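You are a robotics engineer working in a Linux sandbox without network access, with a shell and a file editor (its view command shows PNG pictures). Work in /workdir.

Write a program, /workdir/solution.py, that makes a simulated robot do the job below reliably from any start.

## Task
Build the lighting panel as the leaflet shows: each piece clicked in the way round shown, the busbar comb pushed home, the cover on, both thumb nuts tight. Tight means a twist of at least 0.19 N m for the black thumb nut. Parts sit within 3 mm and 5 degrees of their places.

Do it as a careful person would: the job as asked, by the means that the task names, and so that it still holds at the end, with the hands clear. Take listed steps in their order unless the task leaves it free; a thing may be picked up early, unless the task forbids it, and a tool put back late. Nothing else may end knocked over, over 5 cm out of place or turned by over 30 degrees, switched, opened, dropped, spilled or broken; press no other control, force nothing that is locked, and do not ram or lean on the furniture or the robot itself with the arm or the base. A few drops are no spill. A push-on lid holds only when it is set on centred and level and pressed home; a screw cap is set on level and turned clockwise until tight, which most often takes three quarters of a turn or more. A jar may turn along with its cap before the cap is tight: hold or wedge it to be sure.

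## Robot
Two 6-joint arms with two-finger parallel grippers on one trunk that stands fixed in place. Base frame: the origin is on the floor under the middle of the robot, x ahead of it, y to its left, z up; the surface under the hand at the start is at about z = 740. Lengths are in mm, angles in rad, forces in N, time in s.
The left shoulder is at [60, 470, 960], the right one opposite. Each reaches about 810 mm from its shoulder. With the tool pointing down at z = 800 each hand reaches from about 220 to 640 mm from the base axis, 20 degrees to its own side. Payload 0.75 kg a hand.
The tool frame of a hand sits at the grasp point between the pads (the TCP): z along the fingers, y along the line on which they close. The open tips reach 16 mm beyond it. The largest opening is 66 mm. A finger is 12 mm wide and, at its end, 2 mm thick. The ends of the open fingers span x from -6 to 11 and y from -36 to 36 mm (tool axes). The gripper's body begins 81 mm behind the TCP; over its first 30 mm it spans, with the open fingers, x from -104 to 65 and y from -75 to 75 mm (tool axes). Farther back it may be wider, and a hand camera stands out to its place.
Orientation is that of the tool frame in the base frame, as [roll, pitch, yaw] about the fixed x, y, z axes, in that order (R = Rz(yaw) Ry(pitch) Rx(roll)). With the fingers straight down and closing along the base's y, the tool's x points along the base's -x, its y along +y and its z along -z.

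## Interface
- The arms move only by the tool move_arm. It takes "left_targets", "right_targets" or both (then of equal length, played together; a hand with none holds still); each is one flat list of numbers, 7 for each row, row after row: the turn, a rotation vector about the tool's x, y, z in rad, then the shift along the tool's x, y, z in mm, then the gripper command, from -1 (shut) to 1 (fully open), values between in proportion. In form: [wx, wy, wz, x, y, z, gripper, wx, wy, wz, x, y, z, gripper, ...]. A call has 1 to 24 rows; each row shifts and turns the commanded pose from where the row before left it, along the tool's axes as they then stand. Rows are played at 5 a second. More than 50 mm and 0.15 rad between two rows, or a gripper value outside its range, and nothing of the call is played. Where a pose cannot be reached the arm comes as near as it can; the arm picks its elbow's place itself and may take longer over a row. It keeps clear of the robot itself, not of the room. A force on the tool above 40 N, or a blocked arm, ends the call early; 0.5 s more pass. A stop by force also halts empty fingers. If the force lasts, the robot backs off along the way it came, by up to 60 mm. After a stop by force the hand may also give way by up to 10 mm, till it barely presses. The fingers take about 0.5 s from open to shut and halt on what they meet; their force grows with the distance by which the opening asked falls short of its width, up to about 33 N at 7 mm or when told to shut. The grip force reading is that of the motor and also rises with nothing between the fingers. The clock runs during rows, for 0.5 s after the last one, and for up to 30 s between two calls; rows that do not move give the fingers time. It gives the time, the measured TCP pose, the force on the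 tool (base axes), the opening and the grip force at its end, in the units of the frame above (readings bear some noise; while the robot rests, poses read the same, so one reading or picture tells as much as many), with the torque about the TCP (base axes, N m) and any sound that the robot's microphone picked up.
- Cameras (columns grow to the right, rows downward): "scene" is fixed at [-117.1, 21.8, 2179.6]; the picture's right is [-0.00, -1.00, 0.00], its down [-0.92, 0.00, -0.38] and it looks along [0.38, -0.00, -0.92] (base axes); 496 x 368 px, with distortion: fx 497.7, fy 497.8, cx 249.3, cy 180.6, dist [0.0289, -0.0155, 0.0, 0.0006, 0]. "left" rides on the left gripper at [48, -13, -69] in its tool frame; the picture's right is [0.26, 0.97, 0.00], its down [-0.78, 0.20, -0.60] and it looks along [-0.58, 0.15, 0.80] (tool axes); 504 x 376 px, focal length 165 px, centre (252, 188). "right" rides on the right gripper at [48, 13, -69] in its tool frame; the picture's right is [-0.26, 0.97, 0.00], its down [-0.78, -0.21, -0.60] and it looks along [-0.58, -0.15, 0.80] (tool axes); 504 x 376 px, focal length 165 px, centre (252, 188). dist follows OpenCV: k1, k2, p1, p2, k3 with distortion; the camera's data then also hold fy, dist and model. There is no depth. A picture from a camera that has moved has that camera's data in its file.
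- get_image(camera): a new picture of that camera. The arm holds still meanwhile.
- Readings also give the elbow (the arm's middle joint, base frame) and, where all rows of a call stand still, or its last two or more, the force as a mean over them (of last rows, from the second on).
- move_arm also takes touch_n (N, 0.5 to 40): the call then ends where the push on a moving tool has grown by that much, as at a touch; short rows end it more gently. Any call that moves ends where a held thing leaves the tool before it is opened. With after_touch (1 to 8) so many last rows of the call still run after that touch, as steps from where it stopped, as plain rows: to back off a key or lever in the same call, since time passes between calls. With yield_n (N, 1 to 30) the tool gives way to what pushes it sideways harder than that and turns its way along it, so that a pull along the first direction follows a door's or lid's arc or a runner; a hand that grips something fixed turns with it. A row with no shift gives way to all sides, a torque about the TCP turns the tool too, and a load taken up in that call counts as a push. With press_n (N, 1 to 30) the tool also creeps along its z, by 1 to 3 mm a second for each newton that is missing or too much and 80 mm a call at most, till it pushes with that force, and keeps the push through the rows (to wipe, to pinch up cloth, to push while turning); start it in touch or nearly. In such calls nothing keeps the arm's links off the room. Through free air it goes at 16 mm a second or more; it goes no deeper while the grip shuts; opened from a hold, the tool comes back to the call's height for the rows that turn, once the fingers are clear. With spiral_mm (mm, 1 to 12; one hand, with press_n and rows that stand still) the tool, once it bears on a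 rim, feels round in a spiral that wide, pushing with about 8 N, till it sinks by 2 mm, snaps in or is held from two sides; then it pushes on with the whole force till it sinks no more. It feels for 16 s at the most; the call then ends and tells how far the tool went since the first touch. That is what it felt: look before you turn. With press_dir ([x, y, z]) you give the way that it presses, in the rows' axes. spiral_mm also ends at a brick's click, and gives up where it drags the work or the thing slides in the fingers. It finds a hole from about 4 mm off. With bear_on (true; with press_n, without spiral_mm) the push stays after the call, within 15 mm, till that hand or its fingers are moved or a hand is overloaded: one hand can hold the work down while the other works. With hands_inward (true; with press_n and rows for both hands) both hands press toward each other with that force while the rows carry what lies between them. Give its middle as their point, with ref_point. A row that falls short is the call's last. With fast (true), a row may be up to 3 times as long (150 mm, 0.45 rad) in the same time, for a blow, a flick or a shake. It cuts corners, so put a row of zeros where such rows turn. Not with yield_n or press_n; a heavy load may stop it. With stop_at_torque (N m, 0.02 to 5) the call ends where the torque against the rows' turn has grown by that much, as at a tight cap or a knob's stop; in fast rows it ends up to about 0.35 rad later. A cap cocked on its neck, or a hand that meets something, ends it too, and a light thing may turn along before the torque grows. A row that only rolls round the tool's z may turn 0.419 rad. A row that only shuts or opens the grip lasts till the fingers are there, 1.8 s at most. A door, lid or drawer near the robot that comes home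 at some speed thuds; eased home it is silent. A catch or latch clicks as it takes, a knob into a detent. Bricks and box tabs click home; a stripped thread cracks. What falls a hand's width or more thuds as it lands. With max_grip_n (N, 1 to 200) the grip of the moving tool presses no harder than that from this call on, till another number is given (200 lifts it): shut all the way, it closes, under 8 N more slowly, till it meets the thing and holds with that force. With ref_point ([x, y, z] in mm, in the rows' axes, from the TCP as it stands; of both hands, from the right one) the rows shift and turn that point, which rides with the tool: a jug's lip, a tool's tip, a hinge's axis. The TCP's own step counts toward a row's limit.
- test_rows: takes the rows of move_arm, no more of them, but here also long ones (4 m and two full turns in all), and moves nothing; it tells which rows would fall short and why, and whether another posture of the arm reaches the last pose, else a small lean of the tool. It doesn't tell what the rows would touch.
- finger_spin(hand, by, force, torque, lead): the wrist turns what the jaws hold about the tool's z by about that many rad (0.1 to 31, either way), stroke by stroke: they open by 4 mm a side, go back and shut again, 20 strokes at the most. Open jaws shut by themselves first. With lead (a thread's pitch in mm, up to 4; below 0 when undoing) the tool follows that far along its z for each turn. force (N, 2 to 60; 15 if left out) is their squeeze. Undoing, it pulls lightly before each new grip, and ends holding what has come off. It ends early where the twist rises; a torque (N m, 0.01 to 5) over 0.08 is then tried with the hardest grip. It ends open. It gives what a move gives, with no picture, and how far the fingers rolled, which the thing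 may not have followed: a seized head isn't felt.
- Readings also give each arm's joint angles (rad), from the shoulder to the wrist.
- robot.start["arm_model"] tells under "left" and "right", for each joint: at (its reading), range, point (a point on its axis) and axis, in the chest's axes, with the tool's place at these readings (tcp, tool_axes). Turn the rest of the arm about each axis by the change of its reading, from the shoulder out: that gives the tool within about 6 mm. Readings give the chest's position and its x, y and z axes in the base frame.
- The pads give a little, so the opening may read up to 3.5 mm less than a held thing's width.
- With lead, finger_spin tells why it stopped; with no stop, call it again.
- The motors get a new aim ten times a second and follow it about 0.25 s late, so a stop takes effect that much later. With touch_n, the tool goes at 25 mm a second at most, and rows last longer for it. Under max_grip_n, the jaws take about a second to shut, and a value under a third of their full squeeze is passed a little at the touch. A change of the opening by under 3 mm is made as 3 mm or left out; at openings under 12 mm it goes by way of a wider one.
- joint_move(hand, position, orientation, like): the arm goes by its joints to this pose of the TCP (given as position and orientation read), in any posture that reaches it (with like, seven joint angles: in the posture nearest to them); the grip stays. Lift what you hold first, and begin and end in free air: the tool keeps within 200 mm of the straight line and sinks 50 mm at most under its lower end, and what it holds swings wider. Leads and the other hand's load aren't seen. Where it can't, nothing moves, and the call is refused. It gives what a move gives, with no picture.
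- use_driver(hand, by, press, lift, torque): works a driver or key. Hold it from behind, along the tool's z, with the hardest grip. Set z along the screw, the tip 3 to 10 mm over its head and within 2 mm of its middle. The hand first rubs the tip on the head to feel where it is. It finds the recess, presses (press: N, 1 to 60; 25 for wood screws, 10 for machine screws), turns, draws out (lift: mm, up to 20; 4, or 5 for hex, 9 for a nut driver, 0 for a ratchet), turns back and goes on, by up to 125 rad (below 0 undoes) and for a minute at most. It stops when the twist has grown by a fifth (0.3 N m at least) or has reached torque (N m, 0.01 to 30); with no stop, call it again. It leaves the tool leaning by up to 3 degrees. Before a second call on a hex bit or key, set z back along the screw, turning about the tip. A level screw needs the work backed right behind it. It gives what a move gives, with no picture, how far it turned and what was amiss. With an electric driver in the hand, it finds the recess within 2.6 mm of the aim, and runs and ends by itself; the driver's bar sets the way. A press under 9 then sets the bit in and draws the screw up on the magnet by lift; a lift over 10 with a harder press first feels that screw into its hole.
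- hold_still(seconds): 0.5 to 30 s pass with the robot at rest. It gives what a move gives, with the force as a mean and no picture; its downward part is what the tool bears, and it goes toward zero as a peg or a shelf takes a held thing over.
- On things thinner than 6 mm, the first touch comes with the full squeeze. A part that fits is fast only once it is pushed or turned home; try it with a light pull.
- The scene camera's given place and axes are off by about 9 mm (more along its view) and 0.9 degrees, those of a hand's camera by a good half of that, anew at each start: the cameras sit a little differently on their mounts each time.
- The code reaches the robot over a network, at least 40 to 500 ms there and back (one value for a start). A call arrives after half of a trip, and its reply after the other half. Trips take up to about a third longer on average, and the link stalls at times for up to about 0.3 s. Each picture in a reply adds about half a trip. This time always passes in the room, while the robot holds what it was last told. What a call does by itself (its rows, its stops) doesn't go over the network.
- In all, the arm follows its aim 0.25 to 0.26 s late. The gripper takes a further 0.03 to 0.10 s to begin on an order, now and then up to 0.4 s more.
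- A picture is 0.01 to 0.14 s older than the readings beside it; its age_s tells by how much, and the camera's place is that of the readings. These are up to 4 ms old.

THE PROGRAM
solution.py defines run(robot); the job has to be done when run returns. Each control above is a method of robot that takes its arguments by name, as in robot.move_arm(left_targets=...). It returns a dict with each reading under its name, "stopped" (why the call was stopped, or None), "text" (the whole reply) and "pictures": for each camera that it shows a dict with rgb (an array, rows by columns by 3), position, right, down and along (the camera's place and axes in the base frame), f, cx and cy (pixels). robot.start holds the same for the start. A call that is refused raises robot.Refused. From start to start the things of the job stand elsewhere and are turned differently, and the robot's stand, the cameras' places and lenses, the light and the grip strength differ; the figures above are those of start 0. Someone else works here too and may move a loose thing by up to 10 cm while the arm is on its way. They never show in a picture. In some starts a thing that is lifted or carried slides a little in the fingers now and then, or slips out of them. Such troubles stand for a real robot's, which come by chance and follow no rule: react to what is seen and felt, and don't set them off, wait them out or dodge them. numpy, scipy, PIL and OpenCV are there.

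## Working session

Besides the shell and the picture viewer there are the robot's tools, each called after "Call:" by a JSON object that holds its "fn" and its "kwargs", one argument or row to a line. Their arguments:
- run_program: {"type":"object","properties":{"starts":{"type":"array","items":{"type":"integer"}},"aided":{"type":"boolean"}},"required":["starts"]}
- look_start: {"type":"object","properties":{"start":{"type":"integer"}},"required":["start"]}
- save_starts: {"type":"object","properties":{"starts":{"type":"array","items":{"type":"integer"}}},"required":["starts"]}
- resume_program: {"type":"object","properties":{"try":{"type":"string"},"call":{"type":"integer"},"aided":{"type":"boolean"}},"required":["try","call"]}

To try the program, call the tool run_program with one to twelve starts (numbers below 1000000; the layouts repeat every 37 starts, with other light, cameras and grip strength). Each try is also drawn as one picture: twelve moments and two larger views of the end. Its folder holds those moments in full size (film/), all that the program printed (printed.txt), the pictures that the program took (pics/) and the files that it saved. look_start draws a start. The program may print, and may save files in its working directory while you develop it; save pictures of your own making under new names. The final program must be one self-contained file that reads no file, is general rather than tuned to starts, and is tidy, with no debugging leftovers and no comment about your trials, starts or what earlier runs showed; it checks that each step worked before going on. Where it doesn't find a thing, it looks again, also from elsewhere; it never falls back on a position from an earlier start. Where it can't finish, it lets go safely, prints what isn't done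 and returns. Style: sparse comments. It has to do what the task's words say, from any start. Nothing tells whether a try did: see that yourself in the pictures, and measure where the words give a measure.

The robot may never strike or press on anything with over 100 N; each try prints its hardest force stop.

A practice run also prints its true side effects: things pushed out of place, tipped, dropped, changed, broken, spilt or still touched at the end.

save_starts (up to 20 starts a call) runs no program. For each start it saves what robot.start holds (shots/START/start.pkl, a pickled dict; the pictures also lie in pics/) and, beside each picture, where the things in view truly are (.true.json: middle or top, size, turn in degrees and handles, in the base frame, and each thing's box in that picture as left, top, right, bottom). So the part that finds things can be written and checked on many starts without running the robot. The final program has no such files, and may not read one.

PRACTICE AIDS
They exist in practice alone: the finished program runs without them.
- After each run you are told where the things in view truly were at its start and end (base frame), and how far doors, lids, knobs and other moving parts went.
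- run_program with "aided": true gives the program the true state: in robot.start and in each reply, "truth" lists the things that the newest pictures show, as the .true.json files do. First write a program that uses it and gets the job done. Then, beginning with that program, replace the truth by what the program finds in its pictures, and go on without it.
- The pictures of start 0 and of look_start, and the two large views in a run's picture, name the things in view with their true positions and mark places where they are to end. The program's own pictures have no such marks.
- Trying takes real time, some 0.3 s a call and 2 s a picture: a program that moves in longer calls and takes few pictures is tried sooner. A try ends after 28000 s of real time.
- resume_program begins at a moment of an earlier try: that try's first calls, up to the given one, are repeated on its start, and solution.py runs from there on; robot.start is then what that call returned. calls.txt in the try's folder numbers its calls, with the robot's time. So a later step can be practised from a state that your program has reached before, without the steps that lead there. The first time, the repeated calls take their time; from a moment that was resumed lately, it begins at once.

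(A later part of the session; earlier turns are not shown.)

```bash
cd /workdir && cat src/10_geom.py src/20_shape.py src/30_parts.py
```

```text
"""Builds the lighting panel: two bars, ten rail pieces, the comb, the cover and two thumb nuts."""
import itertools

import cv2
import numpy as np
from scipy.spatial.transform import Rotation

DEG = np.pi / 180
TABLE = 740.0
HANDS = ('left', 'right')
X, Y, Z = np.eye(3)


# ---------------------------------------------------------------- poses

def rot(v):
    a = float(np.sqrt(v[0] * v[0] + v[1] * v[1] + v[2] * v[2]))
    if a < 1e-12:
        return np.eye(3)
    k = np.array([[0, -v[2], v[1]], [v[2], 0, -v[0]], [-v[1], v[0], 0]]) / a
    return np.eye(3) + np.sin(a) * k + (1 - np.cos(a)) * k @ k


def rotvec(R):
    return Rotation.from_matrix(R[:3, :3]).as_rotvec()


def frame(R=None, p=(0, 0, 0)):
    M = np.eye(4)
    if R is not None:
        M[:3, :3] = R
    M[:3, 3] = p
    return M


def inv(M):
    return frame(M[:3, :3].T, -M[:3, :3].T @ M[:3, 3])


def apply(M, pts):
    return np.asarray(pts, float) @ M[:3, :3].T + M[:3, 3]


def shifted(M, d):
    return frame(M[:3, :3], M[:3, 3] + d)


def twisted(M, t, about):
    """M turned by t[3:] about a point and shifted by t[:3], both in the outer axes."""
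    R = rot(t[3:])
    return frame(R @ M[:3, :3], about + R @ (M[:3, 3] - about) + t[:3])


def gap(A, B, point=(0, 0, 0)):
    """The twist, about a point that rides with A, which takes A to B."""
    return np.r_[apply(B, point) - apply(A, point), rotvec(B[:3, :3] @ A[:3, :3].T)]


def carry(src, dst):
    """Matrix that restates a twist about src as a twist about dst."""
    r = np.asarray(dst) - src
    A = np.eye(6)
    A[:3, 3:] = [[0, r[2], -r[1]], [-r[2], 0, r[0]], [r[1], -r[0], 0]]
    return A


def norm(v):
    return float(np.linalg.norm(v))


def unit(v):
    return np.asarray(v, float) / max(norm(v), 1e-9)


def spread(mm, deg):
    """Covariance of a twist from its deviations in mm and degrees."""
    return np.diag(np.r_[np.ones(3) * mm, np.ones(3) * deg * DEG] ** 2)


# ---------------------------------------------------------------- shapes

CORNERS = np.array(list(itertools.product((0, 1), repeat=3)))
BOX_EDGES = np.array([(a, b) for a in range(8) for b in range(a) if bin(a ^ b).count('1') == 1])
RING = np.c_[np.cos(np.arange(17) * np.pi / 8), np.sin(np.arange(17) * np.pi / 8), np.zeros(17)]


class Shape:
    """Boxes (x0, x1, y0, y1, z0, z1, colour) and upright cylinders (x, y, radius, z0, z1, colour)."""

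    def __init__(self, boxes, cylinders=()):
        self.boxes, self.cylinders = list(boxes), list(cylinders)
        rows = self.boxes + [(x - r, x + r, y - r, y + r, a, b, c) for x, y, r, a, b, c in cylinders]
        span = np.sort(np.array([r[:6] for r in rows], float).reshape(-1, 3, 2), axis=2)
        self.lo, self.hi = span[..., 0], span[..., 1]
        self.colour = np.array([r[6] for r in rows], float)
        self.round = np.arange(len(rows)) >= len(boxes)
        self.bounds = np.array([self.lo.min(0), self.hi.max(0)])
        self.centre = self.bounds.mean(0)
        self.radius = norm(self.bounds[1] - self.centre)
        lines = []
        for lo, hi, is_round in zip(self.lo, self.hi, self.round):
            flat = hi[2] - lo[2] < 0.5
            if is_round:
                for z in (hi[2],) if flat else (lo[2], hi[2]):
                    ring = RING * (hi[0] - lo[0]) * 0.506 + np.r_[(lo + hi)[:2] / 2, z]
                    lines += list(zip(ring[:-1], ring[1:]))
            else:
                lines += [e for e in (lo + CORNERS * (hi - lo))[BOX_EDGES] if not flat or e[:, 2].min() == hi[2]]
        self.lines = np.array(lines)

    def plus(self, other, at):
        """This shape with another one added at a place."""
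        x, y, z = at
        return Shape(self.boxes + [(*np.add(b[:6], (x, x, y, y, z, z)), b[6]) for b in other.boxes],
                     self.cylinders + [(*np.add(c[:5], (x, y, 0, z, z)), c[5]) for c in other.cylinders])

    def segments(self, eye):
        """Its edges, with the outlines that the cylinders show to this eye."""
        lines = [self.lines]
        for lo, hi in zip(self.lo[self.round], self.hi[self.round]):
            mid, r = (lo + hi)[:2] / 2, (hi[0] - lo[0]) / 2
            d = eye[:2] - mid
            turn = np.arccos(min(1.0, r / max(norm(d), 1e-6)))
            for a in np.arctan2(d[1], d[0]) + np.array([turn, -turn]):
                p = mid + r * np.array([np.cos(a), np.sin(a)])
                lines.append([[np.r_[p, lo[2]], np.r_[p, hi[2]]]])
        return np.concatenate(lines)

    def hit(self, eye, rays):
        """Depth, colour and normal where the rays first meet it."""
        rays = np.where(np.abs(rays) < 1e-7, 1e-7, rays).astype(np.float32)
        near, far = [], []
        for k in range(3):
            a = np.outer(1 / rays[:, k], (self.lo[:, k] - eye[k]).astype(np.float32))
            b = np.outer(1 / rays[:, k], (self.hi[:, k] - eye[k]).astype(np.float32))
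            near.append(np.minimum(a, b))
            far.append(np.maximum(a, b))
        if self.round.any():
            c = (self.lo + self.hi)[self.round, :2] / 2 - eye[:2]
            r = (self.hi - self.lo)[self.round, 0] / 2
            a = (rays[:, :2] ** 2).sum(1)[:, None]
            b = rays[:, :2] @ c.T
            disc = b * b - a * ((c * c).sum(1) - r * r)
            root = np.sqrt(np.maximum(disc, 0))
            near[0][:, self.round] = near[1][:, self.round] = np.where(disc > 0, (b - root) / a, np.inf)
            far[0][:, self.round] = far[1][:, self.round] = (b + root) / a
        t = np.maximum(np.maximum(near[0], near[1]), near[2])
        t[(t > np.minimum(np.minimum(far[0], far[1]), far[2])) | (t < 0)] = np.inf
        i, k = np.arange(len(rays)), t.argmin(1)
        axis = np.argmax([n[i, k] for n in near], axis=0)
        return t[i, k], self.colour[k], -np.eye(3)[axis] * np.sign(rays)

    def distance(self, pts):
        """Distance from the points to it; negative inside."""
        d = np.abs(pts[:, None] - (self.lo + self.hi) / 2) - (self.hi - self.lo) / 2
        if self.round.any():
            r = (self.hi - self.lo)[self.round, 0] / 2
            d[:, self.round, 0] = np.hypot(d[:, self.round, 0] + r, d[:, self.round, 1] + r) - r
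            d[:, self.round, 1] = -1e3
        return (np.sqrt((np.maximum(d, 0) ** 2).sum(2)) + np.minimum(d.max(2), 0)).min(1)


def skin(shape, pitch):
    """Points over a shape's surface."""
    pts = []
    for lo, hi, is_round in zip(shape.lo, shape.hi, shape.round):
        u = np.array(list(itertools.product(*[np.linspace(0, 1, 2 + int(d / pitch) + is_round) for d in hi - lo])))
        u = u[((u == 0) | (u == 1)).any(1)] - 0.5
        if is_round:
            u[:, :2] /= np.maximum(2 * np.linalg.norm(u[:, :2], axis=1), 1)[:, None]
        if hi[2] - lo[2] > 0.5:
            pts.append(lo + (u + 0.5) * (hi - lo))
    return np.concatenate(pts)


WOOD = np.array([200.0, 168, 122])


def cast(things, eye, rays):
    """Depth, expected colour and index of what the rays meet among (shape, pose) pairs; -1 is the bench."""
    depth = np.where(rays[:, 2] < -1e-6, (TABLE - eye[2]) / np.minimum(rays[:, 2], -1e-6), 1e6)
    colour = np.tile(WOOD, (len(rays), 1))
    owner = np.full(len(rays), -1)
    length = np.linalg.norm(rays, axis=1)
    for k, (shape, pose) in enumerate(things):
        c = apply(pose, shape.centre) - eye
        near = np.flatnonzero(c @ c - np.maximum(rays @ c / length, 0) ** 2 < shape.radius ** 2)
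        if not len(near):
            continue
        t, col, normal = shape.hit((eye - pose[:3, 3]) @ pose[:3, :3], rays[near] @ pose[:3, :3])
        up = (normal @ pose[2, :3])[:, None]
        col = col * (np.array([0.68, 0.65, 0.6]) + np.where(up > 0, up * [0.32, 0.35, 0.4], up * 0.2))
        first = t < depth[near]
        near = near[first]
        depth[near], colour[near], owner[near] = t[first], col[first], k
    return depth, colour, owner


# ---------------------------------------------------------------- the kit
# Frame of each part as it is fitted: x along the rail, y away from the robot, z up from its foot.

WHITE, SLATE, STEEL, BLACK, GREY = (212, 210, 202), (95, 97, 102), (205, 203, 200), (40, 40, 41), (120, 122, 126)
RED, YELLOW, GREEN, BLUE = (200, 40, 35), (235, 180, 30), (45, 150, 65), (50, 90, 190)
BRASS, CREAM, COPPER = (205, 150, 40), (205, 190, 145), (200, 100, 45)
BOTH = (-1, 1)
HALF_TURN = frame(rot(Z * np.pi))


def walls(x0, x1, y0, y1, t, z0, z1, colour):
    return [(x0, x1, y0, y0 + t, z0, z1, colour), (x0, x1, y1 - t, y1, z0, z1, colour),
            (x0, x0 + t, y0 + t, y1 - t, z0, z1, colour), (x1 - t, x1, y0 + t, y1 - t, z0, z1, colour)]


def base_shape():
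    shelf = (110, 112, 116)
    boxes = [(-141, 141, -96, 96, 0, 3, SLATE), *walls(-143, 143, -98, 98, 3, 0, 22, SLATE),
             *walls(-107.4, -8.6, 57.3, 82.7, 4.3, 3, 7.7, BLUE), *walls(8.6, 107.4, 57.3, 82.7, 4.3, 3, 7.7, GREEN),
             (-108.2, 108.2, 42.5, 56, 3, 3.2, WHITE), (-60.2, 60.2, -81.2, -42.9, 3, 14, shelf),
             (-108.2, 120.3, -12.5, 12.5, 3, 4, STEEL), (-116.7, -108.2, -25.6, 25.6, 3, 39, SLATE)]
    for s in BOTH:
        boxes += [(s * 54.3, s * 60.2, -69.3, -43, 14, 19, shelf), (-108.2, 120.3, s * 12.5, s * 17.5, 9.5, 10.5, STEEL),
                  (-108.2, 120.3, s * 12.5, s * 13.5, 3, 9.5, STEEL)]
    rounds = [c for s in BOTH for c in ((s * 128.6, 0, 7.2, 3, 51, SLATE), (s * 128.6, 0, 2.4, 51, 68.5, STEEL))]
    return Shape(boxes, rounds + [(s * 123.8, t * 78.9, 2.5, 4, 4.4, (170, 170, 170)) for s in BOTH for t in BOTH])


def saddle(w, y, z, colour):
    """A body with a slot for the rail."""
    return [(-w, w, -y, y, 5.4, z, colour)] + [(-w, w, s * 17.9, s * y, 0, 5.4, colour) for s in BOTH]


def module(w, lever=None, colour=None, boxes=(), rounds=(), y=41):
    boxes = saddle(w, y, 44, WHITE) + [(-w, w, -22.5, 22.5, 44, 68, WHITE), *boxes]
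    if lever:
        boxes += [(*lever, -17.6, -7.6, 68, 76.6, colour), (0.5 - w, w - 0.5, 13.6, 21, 68, 68.2, colour)]
    if y > 40:
        rounds = [(x, s * 32, 3.8, 44, 44.2, (70, 70, 70)) for x in ((-9, 9) if w > 10 else (0,)) for s in BOTH] + list(rounds)
    return Shape(boxes, rounds)


def cover_shape():
    boxes = walls(-143, 143, -98, 98, 3, 0, 29, WHITE) + [(-49, 49, -63, -49, 32, 52.3, GREY)]
    for s in BOTH:
        boxes += [(-143, 143, s * 23.3, s * 98, 29, 32, WHITE), (s * 108.6, s * 143, -23.3, 23.3, 29, 32, WHITE)]
    return Shape(boxes, [(s * 128.6, 0, 3.6, 32, 32.1, (50, 40, 30)) for s in BOTH])


BASE = base_shape()
FLAT, ON_SIDE, ON_END = [np.eye(3)], [rot(Y * s * np.pi / 2) for s in BOTH], [rot(X * s * np.pi / 2) for s in BOTH]


class Kind:
    """A sort of part. Each of its faces is (middle, closing axis, half sizes of the face pair's box, penalty)."""

    def __init__(self, name, shape, faces, rests, turns=1, rise=20, lean=50):
        self.name, self.shape, self.faces, self.rests = name, shape, faces, rests
        self.stands, self.rise, self.lean = rests, rise, lean * DEG
        self.skin = skin(shape, max(12, shape.radius / 7))
        self.turns = [frame(rot(Z * 2 * np.pi * k / turns)) for k in range(turns)]

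    def resting(self, R, xy):
        low = ((self.shape.lo[:, None] + CORNERS * (self.shape.hi - self.shape.lo)[:, None]) @ R[2]).min()
        return frame(R, np.r_[xy[:2] - (R @ self.shape.centre)[:2], TABLE - low])


def rail_kind(name, w, y=41, turns=1, **looks):
    faces = [((0, 0, 56), 1, (w, 22.5, 12), 0.0), ((0, 0, 30), 0, (w, y, 28), 0.5)]
    faces += [((0, s * (y + 22.5) / 2, 22), 2, (w, (y - 22.5) / 2, 22), 1.5) for s in BOTH]
    return Kind(name, module(w, y=y, **looks), faces, FLAT + ON_SIDE, turns)


def breaker(name, colour):
    return rail_kind(name, 8.9, lever=(-6.4, 6.4), colour=colour, boxes=[(-6.9, 6.9, -16, 0.5, 68, 68.2, BLACK)])


def bar(name, colour):
    shape = Shape([(-45, 45, -8, 8, 0, 18, colour), (-42, 42, -4.3, 4.3, 18, 25.8, BRASS)])
    faces = [((x, 0, 11.5), 1, (20, 8, 6.8), abs(x) / 40) for x in (-22, 0, 22)]
    faces += [((x, 0, 13), 2, (15, 8, 13), 0.2) for x in (-24, 24)]
    return Kind(name, shape, faces, FLAT + ON_END[:1], 2)


MAIN = rail_kind('red main switch', 17.9, lever=(-15.6, 15.6), colour=RED)
TRIP = rail_kind('black earth leakage trip', 17.9, lever=(-15.5, 1.6), colour=BLACK, rounds=[(10, -11.4, 3.5, 68, 71, YELLOW)])
TIMER = rail_kind('grey time switch', 17.9, rounds=[(0, -8.6, 13.3, 68, 71.7, GREY), (0, -8.6, 10, 71.7, 72.6, WHITE)])
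BLANK = rail_kind('white blanking piece', 8.9, y=32, turns=2)
GREEN_BREAKER, YELLOW_BREAKER = breaker('green breaker', GREEN), breaker('yellow breaker', YELLOW)
BLUE_BREAKER = breaker('blue breaker', BLUE)
NEUTRAL, EARTH = bar('blue neutral bar', BLUE), bar('green earth bar', GREEN)
STOP = Kind('black end stop', Shape(saddle(5, 26, 36, BLACK)),
            [((0, 0, 26), 1, (5, 26, 10), 0.0), ((0, 0, 22), 0, (5, 26, 14), 0.5), ((0, 0, 20.7), 2, (5, 12, 15.3), 1.0)],
            FLAT + ON_SIDE[:1], 2)
COMB = Kind('busbar comb', Shape([(-53.5, 53.5, -13, 0.6, 0, 16.5, CREAM)]
                                 + [(x - 2.4, x + 2.4, 0.6, 12.2, 8, 10.8, COPPER) for x in range(-45, 46, 18)]),
            [((0, -6.2, 12.5), 1, (9, 6.8, 4), 0.0)], FLAT)
COVER = Kind('white panel cover', cover_shape(), [((0, -56, 42), 1, (20, 7, 10), 0.0)], FLAT)
NUT = Kind('black thumb nut', Shape([], [(0, 0, 12.8, 3, 17, BLACK), (0, 0, 8, 0, 3, BLACK)]),
           [((0, 0, 9), 1, (12, 13, 8), 0.0)], FLAT, 24)

RAIL = [(MAIN, -90), (TRIP, -54), (GREEN_BREAKER, -27), (GREEN_BREAKER, -9), (YELLOW_BREAKER, 9), (BLUE_BREAKER, 27),
        (BLUE_BREAKER, 45), (TIMER, 72), (BLANK, 99), (STOP, 113)]
STEPS = [(NEUTRAL, (-58, 70, 3)), (EARTH, (58, 70, 3)), *[(kind, (x, 0, 5.1)) for kind, x in RAIL],
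         (COMB, (0, -41.6, 14)), (COVER, (0, 0, 22)), (NUT, (-128.6, 0, 54)), (NUT, (128.6, 0, 54))]
```

```bash
cd /workdir && cat src/40_view.py src/45_hand.py
```

```text
# ---------------------------------------------------------------- pictures

TINT = np.array([[1 / 3, 1 / 3, 1 / 3], [0.6, 0, -0.6], [-0.45, 0.9, -0.45]], np.float32)


class View:
    """A picture without distortion, the pose of its camera and the pixels that the robot hides."""

    def __init__(self, picture, pose, hand=None):
        self.pose, self.hand, self.f = pose, hand, float(picture['f'])
        self.centre = np.array([picture['cx'] - 0.5, picture['cy'] - 0.5])
        rgb = np.asarray(picture['rgb'])
        if picture.get('dist') is not None:
            K = np.array([[self.f, 0, self.centre[0]], [0, picture.get('fy', self.f), self.centre[1]], [0, 0, 1]])
            K2 = K.copy()
            K2[1, 1] = self.f
            maps = cv2.initUndistortRectifyMap(K, np.array(picture['dist'], float), None, K2, rgb.shape[1::-1], cv2.CV_32FC1)
            rgb = cv2.remap(rgb, *maps, cv2.INTER_CUBIC, borderMode=cv2.BORDER_REPLICATE)
        self.raw = rgb.astype(np.float32)
        self.size = np.array(rgb.shape[1::-1])
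        self.hidden = np.zeros(rgb.shape[:2], np.uint8)
        self.balance(np.ones(3))

    def balance(self, gain):
        self.rgb = self.raw * np.float32(gain)
        self.tint = cv2.GaussianBlur(self.rgb @ TINT.T, (0, 0), 0.6)

    def project(self, pts):
        q = (pts - self.pose[:3, 3]) @ self.pose[:3, :3]
        return q[..., :2] / np.maximum(q[..., 2:], 1.0) * self.f + self.centre, q[..., 2]

    def rays(self, px):
        return np.c_[(px - self.centre) / self.f, np.ones(len(px))] @ self.pose[:3, :3].T

    def on_plane(self, px, z):
        r = self.rays(np.atleast_2d(px))
        return self.pose[:3, 3] + r * ((z - self.pose[2, 3]) / np.minimum(r[:, 2:], -1e-3))

    def free(self, px, margin=2):
        inside = ((px >= margin) & (px < self.size - 1 - margin)).all(-1)
        i = np.rint(np.clip(px, 0, self.size - 1)).astype(int)
        return inside & (self.hidden[i[..., 1], i[..., 0]] == 0)

    def sample(self, px, image=None):
        px = np.asarray(px, np.float32)
        flat = px.reshape(-1, 2)
        grid = np.resize(flat, (-(-len(flat) // 512) or 1, 512, 2))
        out = cv2.remap(self.rgb if image is None else image, grid, None, cv2.INTER_LINEAR, borderMode=cv2.BORDER_REPLICATE)
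        return out.reshape(-1, *out.shape[2:])[:len(flat)].reshape(*px.shape[:-1], *out.shape[2:])


class Edges:
    """Points along the edges that one thing should show in a view, with the step in colour across each."""

    def __init__(self, view, shape, pose, others=(), step=2.5):
        eye, R = view.pose[:3, 3], view.pose[:3, :3]
        lines = apply(pose, shape.segments(apply(inv(pose), eye)))
        a, b = (lines[:, 0] - eye) @ R, (lines[:, 1] - eye) @ R
        lo, hi = np.zeros(len(a)), np.ones(len(a))
        w, h = view.size / 2 / view.f + 0.02
        for plane in ([1, 0, w], [-1, 0, w], [0, 1, h], [0, -1, h]):
            da, db = a @ plane, b @ plane
            cut = da / np.where(da == db, 1e-9, da - db)
            lo = np.where(da < 0, np.where(db < 0, 2, np.maximum(lo, cut)), lo)
            hi = np.where(db < 0, np.minimum(hi, cut), hi)
        k = np.flatnonzero(hi > lo)
        za, zb = (np.maximum(a[k, 2] + s[k] * (b - a)[k, 2], 1) for s in (lo, hi))
        pa, pb = ((a[k] + s[k, None] * (b - a)[k])[:, :2] / z[:, None] * view.f for s, z in ((lo, za), (hi, zb)))
        length = np.linalg.norm(pb - pa, axis=1)
        count = np.where(length > 0.5, np.maximum(np.rint(length / step), 1), 0).astype(int)
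        j = np.repeat(np.arange(len(k)), count)
        s = (np.arange(len(j)) - np.repeat(np.cumsum(count) - count, count) + 0.5) / count[j]
        px = pa[j] + s[:, None] * (pb - pa)[j] + view.centre
        keep = view.free(px)
        j, s, px = j[keep], s[keep], px[keep]
        line = k[j]
        along = lo[line] + (hi - lo)[line] * s * za[j] / (s * za[j] + (1 - s) * zb[j])
        pts = lines[line, 0] + along[:, None] * (lines[line, 1] - lines[line, 0])
        normal = (pb - pa)[j] @ [[0, 1], [-1, 0]] / length[j, None]
        z = (pts - eye) @ R[:, 2]
        things = [(shape, pose), *others]
        seen = np.flatnonzero(cast(things, eye, view.rays(px))[0] > z - 0.4)
        sides = cast(things, eye, view.rays(np.r_[px[seen] + 1.1 * normal[seen], px[seen] - 1.1 * normal[seen]]))
        plus, minus = sides[1].reshape(2, -1, 3)
        jump = (plus - minus) @ TINT.T
        strong = np.linalg.norm(jump, axis=1) > 14
        i = seen[strong]
        self.view, self.pts, self.px, self.normal = view, pts[i], px[i], normal[i]
        self.line, self.along = line[i], along[i]
        self.contrast = np.linalg.norm(jump[strong], axis=1)
        self.jump = jump[strong] / self.contrast[:, None]
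        self.weight = np.minimum(length[j] / count[j] / 2.5, step / 2.5)[i] * np.minimum(self.contrast / 45, 1)
        self.weight *= np.where(self.pts[:, 2] < TABLE + 1.0, 0.5, 1)
        self.centre = apply(pose, shape.centre)
        m = np.c_[self.normal * view.f, -((self.px - view.centre) * self.normal).sum(1)] / z[i, None] @ R.T
        self.J = np.c_[m, np.cross(self.pts - self.centre, m)]

    def rate(self, d):
        """From slopes of the tint across the edges: their size the expected way, and their likeness (0 to 1)."""
        g = np.einsum('n...c,nc->n...', d, self.jump)
        side = np.sqrt(np.maximum((d * d).sum(-1) - g * g, 0))
        s = np.maximum(g - 0.5 * side - 1.5, 0)
        return g, s / (s + (3 + 0.1 * self.contrast).reshape(-1, *[1] * (g.ndim - 1)))

    def scan(self, reach):
        """Finds the likely edges within reach (pixels) of each point."""
        offsets = np.arange(-reach - 2, reach + 3.0)
        px = self.px[:, None] + offsets[:, None] * self.normal[:, None]
        t = self.view.sample(px, self.view.tint)
        g, like = self.rate(t[:, 2:] - t[:, :-2])
        mid = g[:, 1:-1]
        peak = (mid >= g[:, :-2]) & (mid > g[:, 2:]) & self.view.free(px[:, 2:-2], 1)
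        self.like = like[:, 1:-1] * peak
        best = np.argsort(-self.like, axis=1)[:, :4]
        sub = 0.5 * (g[:, :-2] - g[:, 2:]) / np.minimum(g[:, :-2] - 2 * mid + g[:, 2:], -1e-6)
        self.found = np.take_along_axis(offsets[2:-2] + np.clip(sub, -0.5, 0.5), best, 1)
        self.sure = np.take_along_axis(self.like, best, 1)

    def match(self, twist, scale):
        """Residual and weight of the best candidate of each point after this twist."""
        r = self.found - (self.J @ twist)[:, None]
        w = self.sure * np.exp(-0.5 * (r / scale) ** 2)
        i, k = np.arange(len(r)), w.argmax(1)
        return r[i, k], w[i, k] * self.weight

    def settle(self, twist, prior, bias, scales):
        """Robust least squares from a first twist; prior is an information matrix about -bias."""
        for scale in scales:
            r, w = self.match(twist, scale)
            H = self.J.T @ (self.J * (w / (2 * scale * scale))[:, None])
            twist = twist + np.linalg.solve(H + prior, self.J.T @ (w * r) / (2 * scale * scale) - prior @ (twist + bias))
        return twist, H


class Fit:
    """The pose that best lays a shape's edges on a picture, from a guess with covariance cov about its centre."""

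    def __init__(self, view, shape, pose, cov, others=()):
        cov = cov + spread(0.02, 0.02)
        prior, root = np.linalg.inv(cov), np.linalg.cholesky(cov)
        self.pose, self.twist, self.info, self.share, self.support = pose, np.zeros(6), np.zeros((6, 6)), 0.0, 0.0
        rng = np.random.default_rng(0)
        for stage in range(4):
            e = self.edges = Edges(view, shape, self.pose, others)
            if e.weight.sum() < 3:
                self.share = self.support = 0.0
                return
            sigma = float(np.percentile(np.linalg.norm(e.J @ root, axis=1), 80)) * (1, 0.35, 0, 0)[stage]
            reach = int(np.clip(3 * sigma + 2, 3, 30))
            e.scan(reach)
            starts = [np.zeros(6)]
            if sigma > 1:
                tries = rng.normal(size=(1500, 6)) @ root.T * (1.15, 0.4)[stage]
                blur = cv2.GaussianBlur(e.like.astype(np.float32), (2 * reach + 1, 1), max(0.8, sigma / 4), borderType=0)
                i = np.arange(0, len(e.J), 1 + len(e.J) // 400)
                at = np.clip(np.rint(e.J[i] @ tries.T).astype(int) + reach, 0, 2 * reach)
                starts += list(tries[np.argsort(-(e.weight[i] @ blur[i[:, None], at]))[:8]])
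            scales = np.r_[np.geomspace(max(1.2, sigma / 3), 0.8, 5), 0.7, 0.7]
            results = []
            for t in starts:
                t, H = e.settle(t, prior, self.twist, scales)
                results.append((e.match(t, 0.9)[1].sum() - 0.3 * (t + self.twist) @ prior @ (t + self.twist), t, H))
            _, t, self.info = max(results, key=lambda r: r[0])
            self.pose = twisted(self.pose, t, e.centre)
            self.twist = gap(pose, self.pose, shape.centre)
            self.support = float(e.match(t, 0.9)[1].sum())
            self.share = self.support / e.weight.sum()
            if sigma <= 1 and np.abs(e.J @ t).max() < 0.8:
                break
        self.strain = float(self.twist @ prior @ self.twist)


def sweep(view, shape, poses, radius, others=(), keep=3):
    """Slides each pose over the bench within radius; gives the best (score, pose) pairs."""
    results = []
    slopes = None
    for pose in poses:
        e = Edges(view, shape, pose, others, step=3.0)
        if e.weight.sum() < 3:
            continue
        i = np.arange(0, len(e.px), 1 + len(e.px) // 120)
        move = [view.project(e.pts[i] + d)[0] - e.px[i] for d in (X, Y)]
        scale = float(np.sqrt(np.median((move[0] ** 2 + move[1] ** 2).sum(1)) / 2))
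        if slopes is None:
            blur = float(np.clip(0.035 * shape.radius * scale, 0.6, 2.5))
            smooth = cv2.GaussianBlur(view.tint, (0, 0), blur)
            slopes = [cv2.Sobel(smooth, -1, a, 1 - a, ksize=1) * (0.6 + 0.5 * blur) * (view.hidden == 0)[..., None] for a in (1, 0)]
        pitch = max(1.4 * blur / scale, radius / 12)
        grid = np.mgrid[-radius:radius + 1e-6:pitch, -radius:radius + 1e-6:pitch].reshape(2, -1).T
        grid = grid[np.linalg.norm(grid, axis=1) <= radius * 1.1]
        px = e.px[i, None] + move[0][:, None] * grid[:, :1] + move[1][:, None] * grid[:, 1:]
        d = sum(view.sample(px, slopes[a]) * e.normal[i, a, None, None] for a in (0, 1))
        e.jump, e.contrast = e.jump[i], e.contrast[i]
        score = e.weight[i] @ (e.rate(d)[1] * view.free(px)) / (e.weight[i].sum() + 2)
        results.append((float(score.max()), shifted(pose, np.r_[grid[score.argmax()], 0])))
    return sorted(results, key=lambda r: -r[0])[:keep]


# ---------------------------------------------------------------- the hand and its camera
# Finger points are in tool axes, with y counted outward from the jaw.

BLADE = np.array([(8.6, 2.4, 15.4), (7, 0, 15.4), (-0.9, 0, 15.4), (-0.9, 2.4, 15.4), (-26, 7, -54), (21, 31, -52),
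                  (-24, 31, -52), (17, 6, -57)])
HEEL = np.array([(x, y, z) for x, z in ((19, -39), (25, -47), (25, -58), (22, -75), (-22, -75), (-22, -60)) for y in (7, 30)])
OUTLINE = np.array([[(15.9, 17.42, -20), (8.57, 2.37, 15.36)], [(-0.85, -0.07, 15.3), (-22.93, 6.08, -45)],
                    [(7.02, 0, 15.36), (-0.85, -0.07, 15.3)]])


def on_finger(pts, width, side):
    return (pts + Y * width / 2) * [1, side, 1]


def finger_points():
    z = np.array([15.4, 12, 8, 4, 0, -5, -10, -16, -23, -30, -38, -46, -55, -65, -75])
    x0, x1, y0, y1 = (np.interp(-z, [-15.4, 20, 45, 60, 81], v) for v in
                      ([-1.5, -14.5, -23, -26, -22], [8.6, 16, 23, 25, 22], [0, 3.5, 6, 7, 7], [2.6, 17.4, 28, 31, 30]))
    return np.concatenate([np.c_[x0 + a * (x1 - x0), y0 + b * (y1 - y0), z] for a in (0, 0.5, 1) for b in (0, 1)])


FINGER = finger_points()
PALM = Shape([(-25, 20, -75, 75, -100, -81, BLACK), (-104, -58, -23, 23, -136, -97, BLACK), (-60, -15, -23, 23, -145, -100, BLACK),
              (18, 66, -26, 26, -98, -72, BLACK), (-32, 32, -32, 32, -220, -115, BLACK)])
PALM_POINTS = skin(PALM, 16)
TIP = np.array([3.0, 0, 15.4])
BERTH = np.r_[np.tile(np.interp(-FINGER[:, 2], [-15.4, 10, 60], [0, 1.5, 4]), 2), np.full(len(PALM_POINTS), 7.0)]


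def hand_points(width):
    return np.vstack([on_finger(FINGER, width, -1), on_finger(FINGER, width, 1), PALM_POINTS])


def hide_fingers(view, mount, width):
    for side, hull in itertools.product(BOTH, (BLADE, HEEL)):
        q = apply(inv(mount), on_finger(hull, width, side))
        px = q[:, :2] / np.maximum(q[:, 2:], 2) * view.f + view.centre
        cv2.fillConvexPoly(view.hidden, cv2.convexHull(np.rint(px).astype(np.int32)), 1)
    view.hidden = cv2.dilate(view.hidden, np.ones((5, 5), np.uint8))


def find_mount(shots, nominal):
    """The camera's pose in the tool frame, from the fingers' outlines in (picture, opening) pairs."""
    views = [(View(picture, nominal), width) for picture, width in shots]
    for view, _ in views:
        view.grey = cv2.GaussianBlur(view.raw.mean(2), (0, 0), 0.6)

    def drawn(view, width, side, x):
        view.pose = twisted(nominal, x, nominal[:3, 3])
        a, b = np.swapaxes(view.project(on_finger(OUTLINE, width, side))[0], 0, 1)
        way = (b - a) / np.linalg.norm(b - a, axis=1)[:, None]
        normal = way @ [[0, 1], [-1, 0]]
        inside = view.project(on_finger(np.array([3.0, 8, -15]), width, side))[0]
        return a, b, normal * -np.sign(((inside - a) * normal).sum(1))[:, None]

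    def measure(x, reach):
        found, offsets = [], np.arange(-reach - 3, reach + 2.1, 0.5)
        for (view, width), side in itertools.product(views, BOTH):
            for k, (a, b, normal) in enumerate(zip(*drawn(view, width, side, x))):
                length = norm(b - a)
                s = np.arange(max(3, length - 90) if k == 0 else 3, length - 2.5, 1.5 if k == 2 else 5)
                if len(s) and (k == 0 or width / 2 - side * view.pose[1, 3] > 9):
                    px = a + s[:, None] * (b - a) / length
                    grey = view.sample(px[:, None] + offsets[:, None] * normal, view.grey)
                    slope = (grey[:, 6:] - grey[:, 2:-4]) * (grey[:, :-6] < 75)
                    i, j = np.arange(len(s)), np.clip(slope.argmax(1), 1, slope.shape[1] - 2)
                    bend = np.minimum(slope[i, j - 1] - 2 * slope[i, j] + slope[i, j + 1], -1e-3)
                    at = offsets[j + 4] + np.clip(0.25 * (slope[i, j - 1] - slope[i, j + 1]) / bend, -0.5, 0.5)
                    found.append((view, width, side, k, (px + at[:, None] * normal)[(slope[i, j] > 25) & view.free(px, 3)]))
        return found

    def misses(x, found):
        lines = [drawn(view, width, side, x) for view, width, side, _, _ in found]
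        return np.concatenate([(px - a[k]) @ normal[k] for (*_, k, px), (a, _, normal) in zip(found, lines)])

    x, prior = np.zeros(6), np.linalg.inv(spread(4, 0.35))
    for reach, scale in ((30, 14), (22, 9), (12, 5), (8, 3), (5, 2), (3, 1), (3, 0.7)):
        found = measure(x, reach)
        for _ in range(4):
            r = misses(x, found)
            J = np.array([(misses(x + d * 1e-4, found) - r) * 1e4 for d in np.eye(6)]).T
            w = 4 / (1 + (r / scale) ** 2) ** 2
            x = x - np.linalg.solve(J.T @ (J * w[:, None]) + prior, J.T @ (w * r) + prior @ x)
    return twisted(nominal, x, nominal[:3, 3]), int((np.abs(misses(x, found)) < 0.8).sum())


def camera_pose(picture):
    R = np.array([picture['right'], picture['down'], picture['along']], float).T
    return frame(Rotation.from_matrix(R).as_matrix(), picture['position'])


def usual_mount(side):
    R = np.array([[0.2562 * side, 0.9666, 0], [-0.7757, 0.2056 * side, -0.5966], [-0.5767, 0.1529 * side, 0.8025]]).T
    return frame(Rotation.from_matrix(R).as_matrix(), (47.7, -12.65 * side, -69.3))
```

```bash
cd /workdir && cat src/50_arm.py src/60_sight.py
```

```text
# ---------------------------------------------------------------- arms

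UPPER, FORE, WRIST, CRANK = 300.0, 300.0, 199.8, 59.55
LOW = np.array([-2.6, -1.6, 0.24, -2.85, 0.2, -2.85])
STIFFNESS = np.array([73, 260, 225, 54, 65, 22]) * 1000
HIGH = np.array([2.6, 1.17, 2.9, 2.85, 2.1, 2.85])


def about_y(a):
    c, s, o = np.cos(a), np.sin(a), np.zeros_like(a)
    return np.stack([c, o, s, o, o + 1, o, -s, o, c], -1).reshape(*np.shape(a), 3, 3)


def about_z(a):
    c, s, o = np.cos(a), np.sin(a), np.zeros_like(a)
    return np.stack([c, -s, o, s, c, o, o, o, o + 1], -1).reshape(*np.shape(a), 3, 3)


def forward(shoulder, q):
    """Tool poses for rows of joint angles."""
    q = np.moveaxis(np.asarray(q, float), -1, 0)
    upper = about_z(q[0]) @ about_y(q[1])
    fore = upper @ about_y(q[2])
    M = np.zeros((*q.shape[1:], 4, 4))
    M[..., :3, :3] = fore @ about_z(q[3]) @ about_y(q[4]) @ about_z(q[5])
    M[..., :3, 3] = shoulder + upper @ [CRANK, 0, UPPER] + fore[..., 2] * FORE + M[..., :3, 2] * WRIST
    M[..., 3, 3] = 1
    return M


def inverse(shoulder, M):
    """Joint angles for tool poses, elbow up, and the distance from the shoulder to the wrist."""
    w = M[..., :3, 3] - WRIST * M[..., :3, 2] - shoulder
    span, upper, bend = np.linalg.norm(w, axis=-1), np.hypot(CRANK, UPPER), np.arctan2(CRANK, UPPER)
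    waist = np.arctan2(w[..., 1], w[..., 0])
    elbow = np.arccos(np.clip((span ** 2 - upper ** 2 - FORE ** 2) / (2 * upper * FORE), -1, 1))
    lean = np.arctan2(np.hypot(w[..., 0], w[..., 1]), w[..., 2]) - np.arctan2(FORE * np.sin(elbow), upper + FORE * np.cos(elbow))
    R = np.swapaxes(about_z(waist) @ about_y(lean + elbow), -1, -2) @ M[..., :3, :3]
    return np.stack([waist, lean - bend, elbow + bend, np.arctan2(R[..., 1, 2], R[..., 0, 2]),
                     np.arccos(np.clip(R[..., 2, 2], -1, 1)), np.arctan2(R[..., 2, 1], -R[..., 2, 0])], -1), span


def between(A, B, step=8.0, turn=0.05):
    """Poses along the straight way from A to B, without A."""
    t = gap(A, B)
    n = int(max(norm(t[:3]) / step, norm(t[3:]) / turn)) + 1
    return np.array([twisted(A, t * k / n, A[:3, 3]) for k in range(1, n + 1)])


class Arm:
    """One arm. Poses and angles are true ones, that is readings plus offset; read and aim are in the motors' terms."""

    def __init__(self, robot, hand, listen):
        self.robot, self.hand, self.listen = robot, hand, listen
        self.side = 1 if hand == 'left' else -1
        self.shoulder = np.array([60.0, 470.0 * self.side, 960.0])
        self.offset, self.root = np.zeros(6), self.shoulder
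        self.note(robot.start)
        self.aim, self.grip, self.adrift = self.commanded(self.read), 1.0, True
        self.learnt, self.known = np.zeros((2, 6)), np.zeros((2, 6), bool)
        self.load = self.hold = self.grasp = None
        self.home = np.array([-1.6 * self.side, -0.4, 1.8, 0, 1.7, 0])

    def note(self, reply):
        h = self.hand
        if h + '_position' in reply:
            self.told = frame(Rotation.from_euler('xyz', reply[h + '_orientation']).as_matrix(), reply[h + '_position'])
            self.read = inverse(self.shoulder, self.told)[0]
            self.width = reply.get(h + '_width', getattr(self, 'width', 66.0))
            self.force = np.array(reply.get(h + '_ft_force', np.zeros(3)))

    @property
    def q(self):
        return self.read + self.offset

    @property
    def pose(self):
        return self.place(self.q)

    def place(self, q):
        return forward(self.root, q)

    def solve(self, M):
        return inverse(self.root, M)[0]

    def room(self, M):
        """How far the poses lie within the arm's reach and joint ranges, roughly in mm."""
        q, span = inverse(self.root, M)
        q = q - self.offset
        return np.minimum(np.minimum(q - LOW, HIGH - q).min(-1) * 100, np.minimum(601 - span, span - 200))

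    def raised(self, q, rise):
        """These joint angles with the wrist lifted, drawn in where the reach ends."""
        if not rise:
            return q
        M = shifted(self.place(q), Z * rise)
        wrist = M[:3, 3] - WRIST * M[:3, 2] - self.root
        level = min(norm(wrist[:2]), np.sqrt(max(598 ** 2 - wrist[2] ** 2, 0)))
        M[:2, 3] += unit(wrist[:2]) * level - wrist[:2]
        lifted = self.solve(M)
        return np.clip(lifted if np.abs(lifted - q).max() < 1 else np.r_[lifted[:3], q[3:]], LOW + self.offset, HIGH + self.offset)

    def commanded(self, angles):
        return forward(self.shoulder, angles)

    def lead(self, angles, way):
        """By how much the aim must lead joints that travel this way (-1 to 1), for their friction and sag."""
        fore = about_y(angles[1] + angles[2])
        axes = np.array([fore[:, 2], (fore @ about_z(angles[3]))[:, 1]])
        tool = fore @ about_z(angles[3]) @ about_y(angles[4])[:, 2]
        reach = np.sin(angles[1] + 0.2) + fore[0, 2] + 0.5 * tool[0]
        sag = np.r_[0, 0.1 + 0.66 * reach, 0.52, axes @ np.cross(Z, tool) * [0.4, 0.25] - [0, 0.08], 0]
        band = np.array([0.2, 0.2 + 0.28 * reach, 0.34, 0.1, 0.1, 0.24])
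        return (band * way - sag) * DEG + self.learnt[0] * (1 - way) / 2 + self.learnt[1] * (1 + way) / 2

    def learn(self, travel):
        """Notes the lag of joints that have just travelled, or that lag more than was thought possible."""
        lag = inverse(self.shoulder, self.aim)[0] - self.read
        for k, way in enumerate(BOTH):
            news = np.clip(lag - self.lead(self.read, way * np.ones(6)), -0.012, 0.012)
            shown = (travel * way > 0) | (news * way > 0)
            self.learnt[k] += news * shown * np.where(self.known[k], 0.6, 1)
            self.learnt[1 - k] += news * shown * ~self.known.any(0)
            self.known[k] |= shown

    def rows(self, aims):
        rows, A = [], self.aim
        for goal in aims:
            for B in between(A, goal, 48, 0.145):
                step = np.r_[rotvec(A[:3, :3].T @ B[:3, :3]), (B - A)[:3, 3] @ A[:3, :3]]
                rows.append(([*np.where(np.abs(step) < 1e-9, 0, step), self.grip], B))
                A = B
        return rows

    def play(self, aims, rest=3, **options):
        """Plays commanded poses and lets the joints come to rest; gives the reason if the call ended early."""
        rows = self.rows([*aims, *[aims[-1]] * rest])
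        for k in range(0, len(rows), 24):
            some, before = rows[k:k + 24], self.aim
            reply = self.robot.move_arm(**{self.hand + '_targets': [float(v) for row, _ in some for v in row]}, **options)
            self.listen(reply)
            self.aim = some[-1][1]
            why = reply['stopped'] or ('out of reach' if 'out of reach' in reply['text'] else None)
            if why:
                way = np.concatenate([between(A, B, 0.5) for A, B in itertools.pairwise([before] + [B for _, B in some])])
                on_line = way[np.linalg.norm(way[:, :3, 3] - self.told[:3, 3], axis=1).argmin()]
                self.aim, self.adrift = on_line if 'line' in why else self.told, True
                return why
        return None

    def follow(self, path, pace=1.0, **options):
        """Travels through these joint angles, easing in and out."""
        self.learnt[:], self.known[:] = 0, False
        path = np.vstack([self.q, path]) - self.offset
        path = np.vstack([np.linspace(a, b, 2 + int(np.abs(b - a).max() / 0.02))[:-1] for a, b in itertools.pairwise(path)] + [path[-1]])
        poses = self.commanded(path)
        cost = np.maximum(np.linalg.norm(np.diff(poses[:, :3, 3], axis=0), axis=1) / 36,
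                          np.linalg.norm(np.diff(poses[:, :3, :3], axis=0), axis=(1, 2)) / 0.17)
        along = np.r_[0, np.cumsum(cost + 1e-9)] / pace
        marks = [along[-1]]
        while True:
            step = min(1.0, 0.15 + 0.8 * (along[-1] - marks[-1]), 0.3 + 0.5 * marks[-1])
            if marks[-1] - step < 0.05:
                break
            marks.append(marks[-1] - step)
        stops = np.array([np.interp(marks[::-1], along, joint) for joint in path.T]).T
        way, last, aims = np.zeros(6), self.read, []
        for angles in stops:
            moved = np.abs(angles - last) > 0.1 * DEG
            way, last = np.where(moved, np.sign(angles - last), way), np.where(moved, angles, last)
            aims.append(angles + self.lead(angles, way))
        why = self.play(self.commanded(aims), **options)
        if not why:
            self.learn(way * (np.abs(path[-1] - path[max(0, len(path) - 8)]) > DEG))
        return why

    def nudge(self, goal, point, **options):
        """One plain shift that takes a point of the tool to the goal, allowing for the play of the joints."""
        before, aim = self.read, self.aim
        low, high = self.lead(before, -np.ones(6)), self.lead(before, np.ones(6))
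        for _ in range(90):
            angles = inverse(self.shoulder, aim)[0]
            miss = goal - apply(self.place(np.clip(before, angles - high, angles - low) + self.offset), point)
            if norm(miss) < 0.15:
                break
            aim = shifted(aim, unit(miss) * max(0.2, 0.5 * norm(miss)))
        why = self.play(between(self.aim, aim, 12), **options)
        if not why:
            self.learn((self.read - before) * (np.abs(self.read - before) > 0.12 * DEG))
        return why

    def settle(self, M, point=(0, 0, 0), within=(1.0, 1.0, 1.0), tries=5, **options):
        """Steps until a point that rides with the tool is in place."""
        goal = apply(M, point)
        for _ in range(tries):
            if norm((goal - apply(self.pose, point)) / within) < 1 or self.nudge(goal, point, **options):
                break
        return norm((goal - apply(self.pose, point)) / within) < 1

    def bear(self, M, point, forces, **options):
        """Winds the soft joints up so that a point of the tool, held at M, pushes with these forces in turn."""
        q = self.solve(M)
        J = (self.place(q + np.eye(6) * 1e-5) - M) @ np.r_[point, 1] * 1e5
        q = q - self.offset
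        torques = np.asarray(forces) @ J[:, :3].T
        way = np.clip(torques / STIFFNESS / (0.1 * DEG), -1, 1)
        self.learnt[:], self.known[:] = 0, False
        return self.play(self.commanded([q + self.lead(q, w) + t / STIFFNESS for w, t in zip(way, torques)]), **options)

    def line(self, M, pace=0.5, **options):
        return self.follow(self.solve(between(self.pose, M)), pace, **options)

    def push(self, shift, step=10, **options):
        """Shifts the commanded pose as it stands."""
        return self.play(between(self.aim, shifted(self.aim, shift), step), **options)

    def jaws(self, width, **options):
        self.grip = float(np.clip(width / 33 - 1, -1, 1))
        return self.play([self.aim], **options)

    def anchor(self):
        """Makes the commanded pose a known one again; for free air only."""
        if self.adrift:
            q = self.read
            M = self.commanded(q + self.lead(q, np.zeros(6)))
            like = np.array([q[0], q[1], 0, q[2], q[3], q[4], q[5]]) * [-self.side, 1, 1, 1, -self.side, 1, -self.side]
            self.listen(self.robot.joint_move(hand=self.hand, position=M[:3, 3].tolist(), like=like.tolist(),
                                              orientation=Rotation.from_matrix(M[:3, :3]).as_euler('xyz').tolist()))
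            self.aim, self.adrift = M, False


# ---------------------------------------------------------------- calibration

DOWN = np.diag([-1.0, 1, -1])


def upright(x, y, yaw):
    return frame(rot(Z * yaw), (x, y, TABLE))


def plan_view(view, z=TABLE, cell=3.0):
    """The picture laid flat on the bench: colours, whether each cell is in view, and the cells' places."""
    places = np.moveaxis(np.mgrid[150:950:cell, -850:850:cell], 0, -1)
    px, depth = view.project(np.dstack([places, np.full(places.shape[:2], z)]))
    return view.sample(px), view.free(px) & (depth > 0), places


def white_balance(view):
    """Gains that give the bench its usual colour."""
    rgb, seen, places = plan_view(view, cell=8.0)
    rgb = rgb[seen & (places[..., 0] > 250) & (places[..., 0] < 750) & (np.abs(places[..., 1]) < 600)]
    if len(rgb) < 50:
        return None
    rgb = rgb[rgb.sum(1) > 0.75 * np.percentile(rgb.sum(1), 75)]
    warmth = np.log((rgb[:, 0] + 1) / (rgb[:, 2] + 1))
    return WOOD / np.median(rgb[warmth > np.percentile(warmth, 70) - 0.15], axis=0)


class Survey:
    """Least squares for the joints' offsets, the scene camera's error and the base's pose, from sightings of the base."""

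    SIGMA = np.r_[np.tile(np.r_[np.array([0.8, 0.4, 0.5, 2.5, 2.5, 3]) * DEG, 4, 4, 2], 2), 8, 8, 12, [0.7 * DEG] * 3, 200, 200, 0.5]

    def __init__(self, arms, mounts, scene_pose, guess):
        self.arms, self.mounts, self.scene_pose, self.sightings = arms, mounts, scene_pose, []
        self.start = np.r_[np.zeros(24), guess[:2, 3], rotvec(guess)[2]]
        self.x, self.cov = self.start.copy(), np.diag(self.SIGMA ** 2)

    @property
    def base(self):
        return upright(*self.x[24:])

    def camera(self, name, angles, x=None):
        x = self.x if x is None else x
        if name == 'scene':
            return twisted(self.scene_pose, x[18:24], self.scene_pose[:3, 3])
        k = 9 * HANDS.index(name)
        return forward(self.arms[name].shoulder + x[k + 6:k + 9], angles + x[k:k + 6]) @ self.mounts[name]

    def miss(self, name, angles, seen, x):
        return gap(upright(*x[24:]), self.camera(name, angles, x) @ seen, BASE.centre)

    def slope(self, *sighting):
        r = self.miss(*sighting, self.x)
        return r, np.array([(self.miss(*sighting, self.x + d) - r) * 1e5 for d in np.eye(len(self.x)) * 1e-5]).T

    def play(self, name, angles):
        """What the model leaves out, as a covariance of the base's apparent pose."""
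        A = carry(self.camera(name, angles)[:3, 3], apply(self.base, BASE.centre))
        return A @ (spread(0.3, 0.03) if name == 'scene' else spread(1.0, 0.25)) @ A.T

    def doubt(self, name, angles):
        _, J = self.slope(name, angles, inv(self.camera(name, angles)) @ self.base)
        return J @ self.cov @ J.T + self.play(name, angles)

    def add(self, name, angles, view, fit):
        noise = np.linalg.inv(fit.info / 4 + np.linalg.inv(spread(100, 30))) + self.play(name, angles)
        self.sightings.append(((name, angles, inv(view.pose) @ fit.pose), np.linalg.inv(noise)))
        for again in range(4):
            H = np.diag(self.SIGMA ** -2)
            g = H @ (self.x - self.start)
            for sighting, W in self.sightings:
                r, J = self.slope(*sighting)
                W = W / (1 + (r @ W @ r / 40 if again > 1 else 0))
                H, g = H + J.T @ W @ J, g + J.T @ W @ r
            self.cov = np.linalg.inv(H)
            self.x = self.x - self.cov @ g
        for k, hand in enumerate(HANDS):
            arm = self.arms[hand]
            arm.offset, arm.root = self.x[9 * k:9 * k + 6], arm.shoulder + self.x[9 * k + 6:9 * k + 9]


def find_base(view):
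    """The dark tray on the bench."""
    rgb, seen, places = plan_view(view, TABLE + 10)
    dark = (rgb[..., 0] < 140) & (rgb[..., 0] < 1.15 * rgb[..., 2] + 5) & seen & (places[..., 0] > 260)
    score = 2.2 * cv2.blur(dark.astype(np.float32), (95, 65)) - cv2.blur(dark.astype(np.float32), (125, 95))
    middle = places.reshape(-1, 2)[(score * (places[..., 0] < 700)).argmax()]
    guesses = sweep(view, BASE, [upright(*middle, a * DEG) for a in range(-130, -49, 4)], 40)
    return max((Fit(view, BASE, pose, spread((6, 6, 15), (1, 1, 2.5))) for _, pose in guesses), key=lambda f: f.support, default=None)


def attitudes(tilts=(0, 15, 30, 45), yaws=12):
    """Tool orientations that point more or less down."""
    leans = [rot(tilt * DEG * np.array([np.cos(a), np.sin(a), 0])) for tilt in tilts for a in np.arange(8 if tilt else 1) * np.pi / 4]
    return np.array([lean @ rot(Z * 2 * np.pi * k / yaws) @ DOWN for lean in leans for k in range(yaws)])


def viewpoints(mount, target, distance, Rs, rise=0.5):
    """Tool poses from which the camera shows the target clear of the fingers."""
    M = np.tile(np.eye(4), (len(Rs), 1, 1))
    M[:, :3, :3] = Rs
    M[:, :3, 3] = target - Rs @ apply(mount, distance * unit([0, -rise, 1]))
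    return M
```

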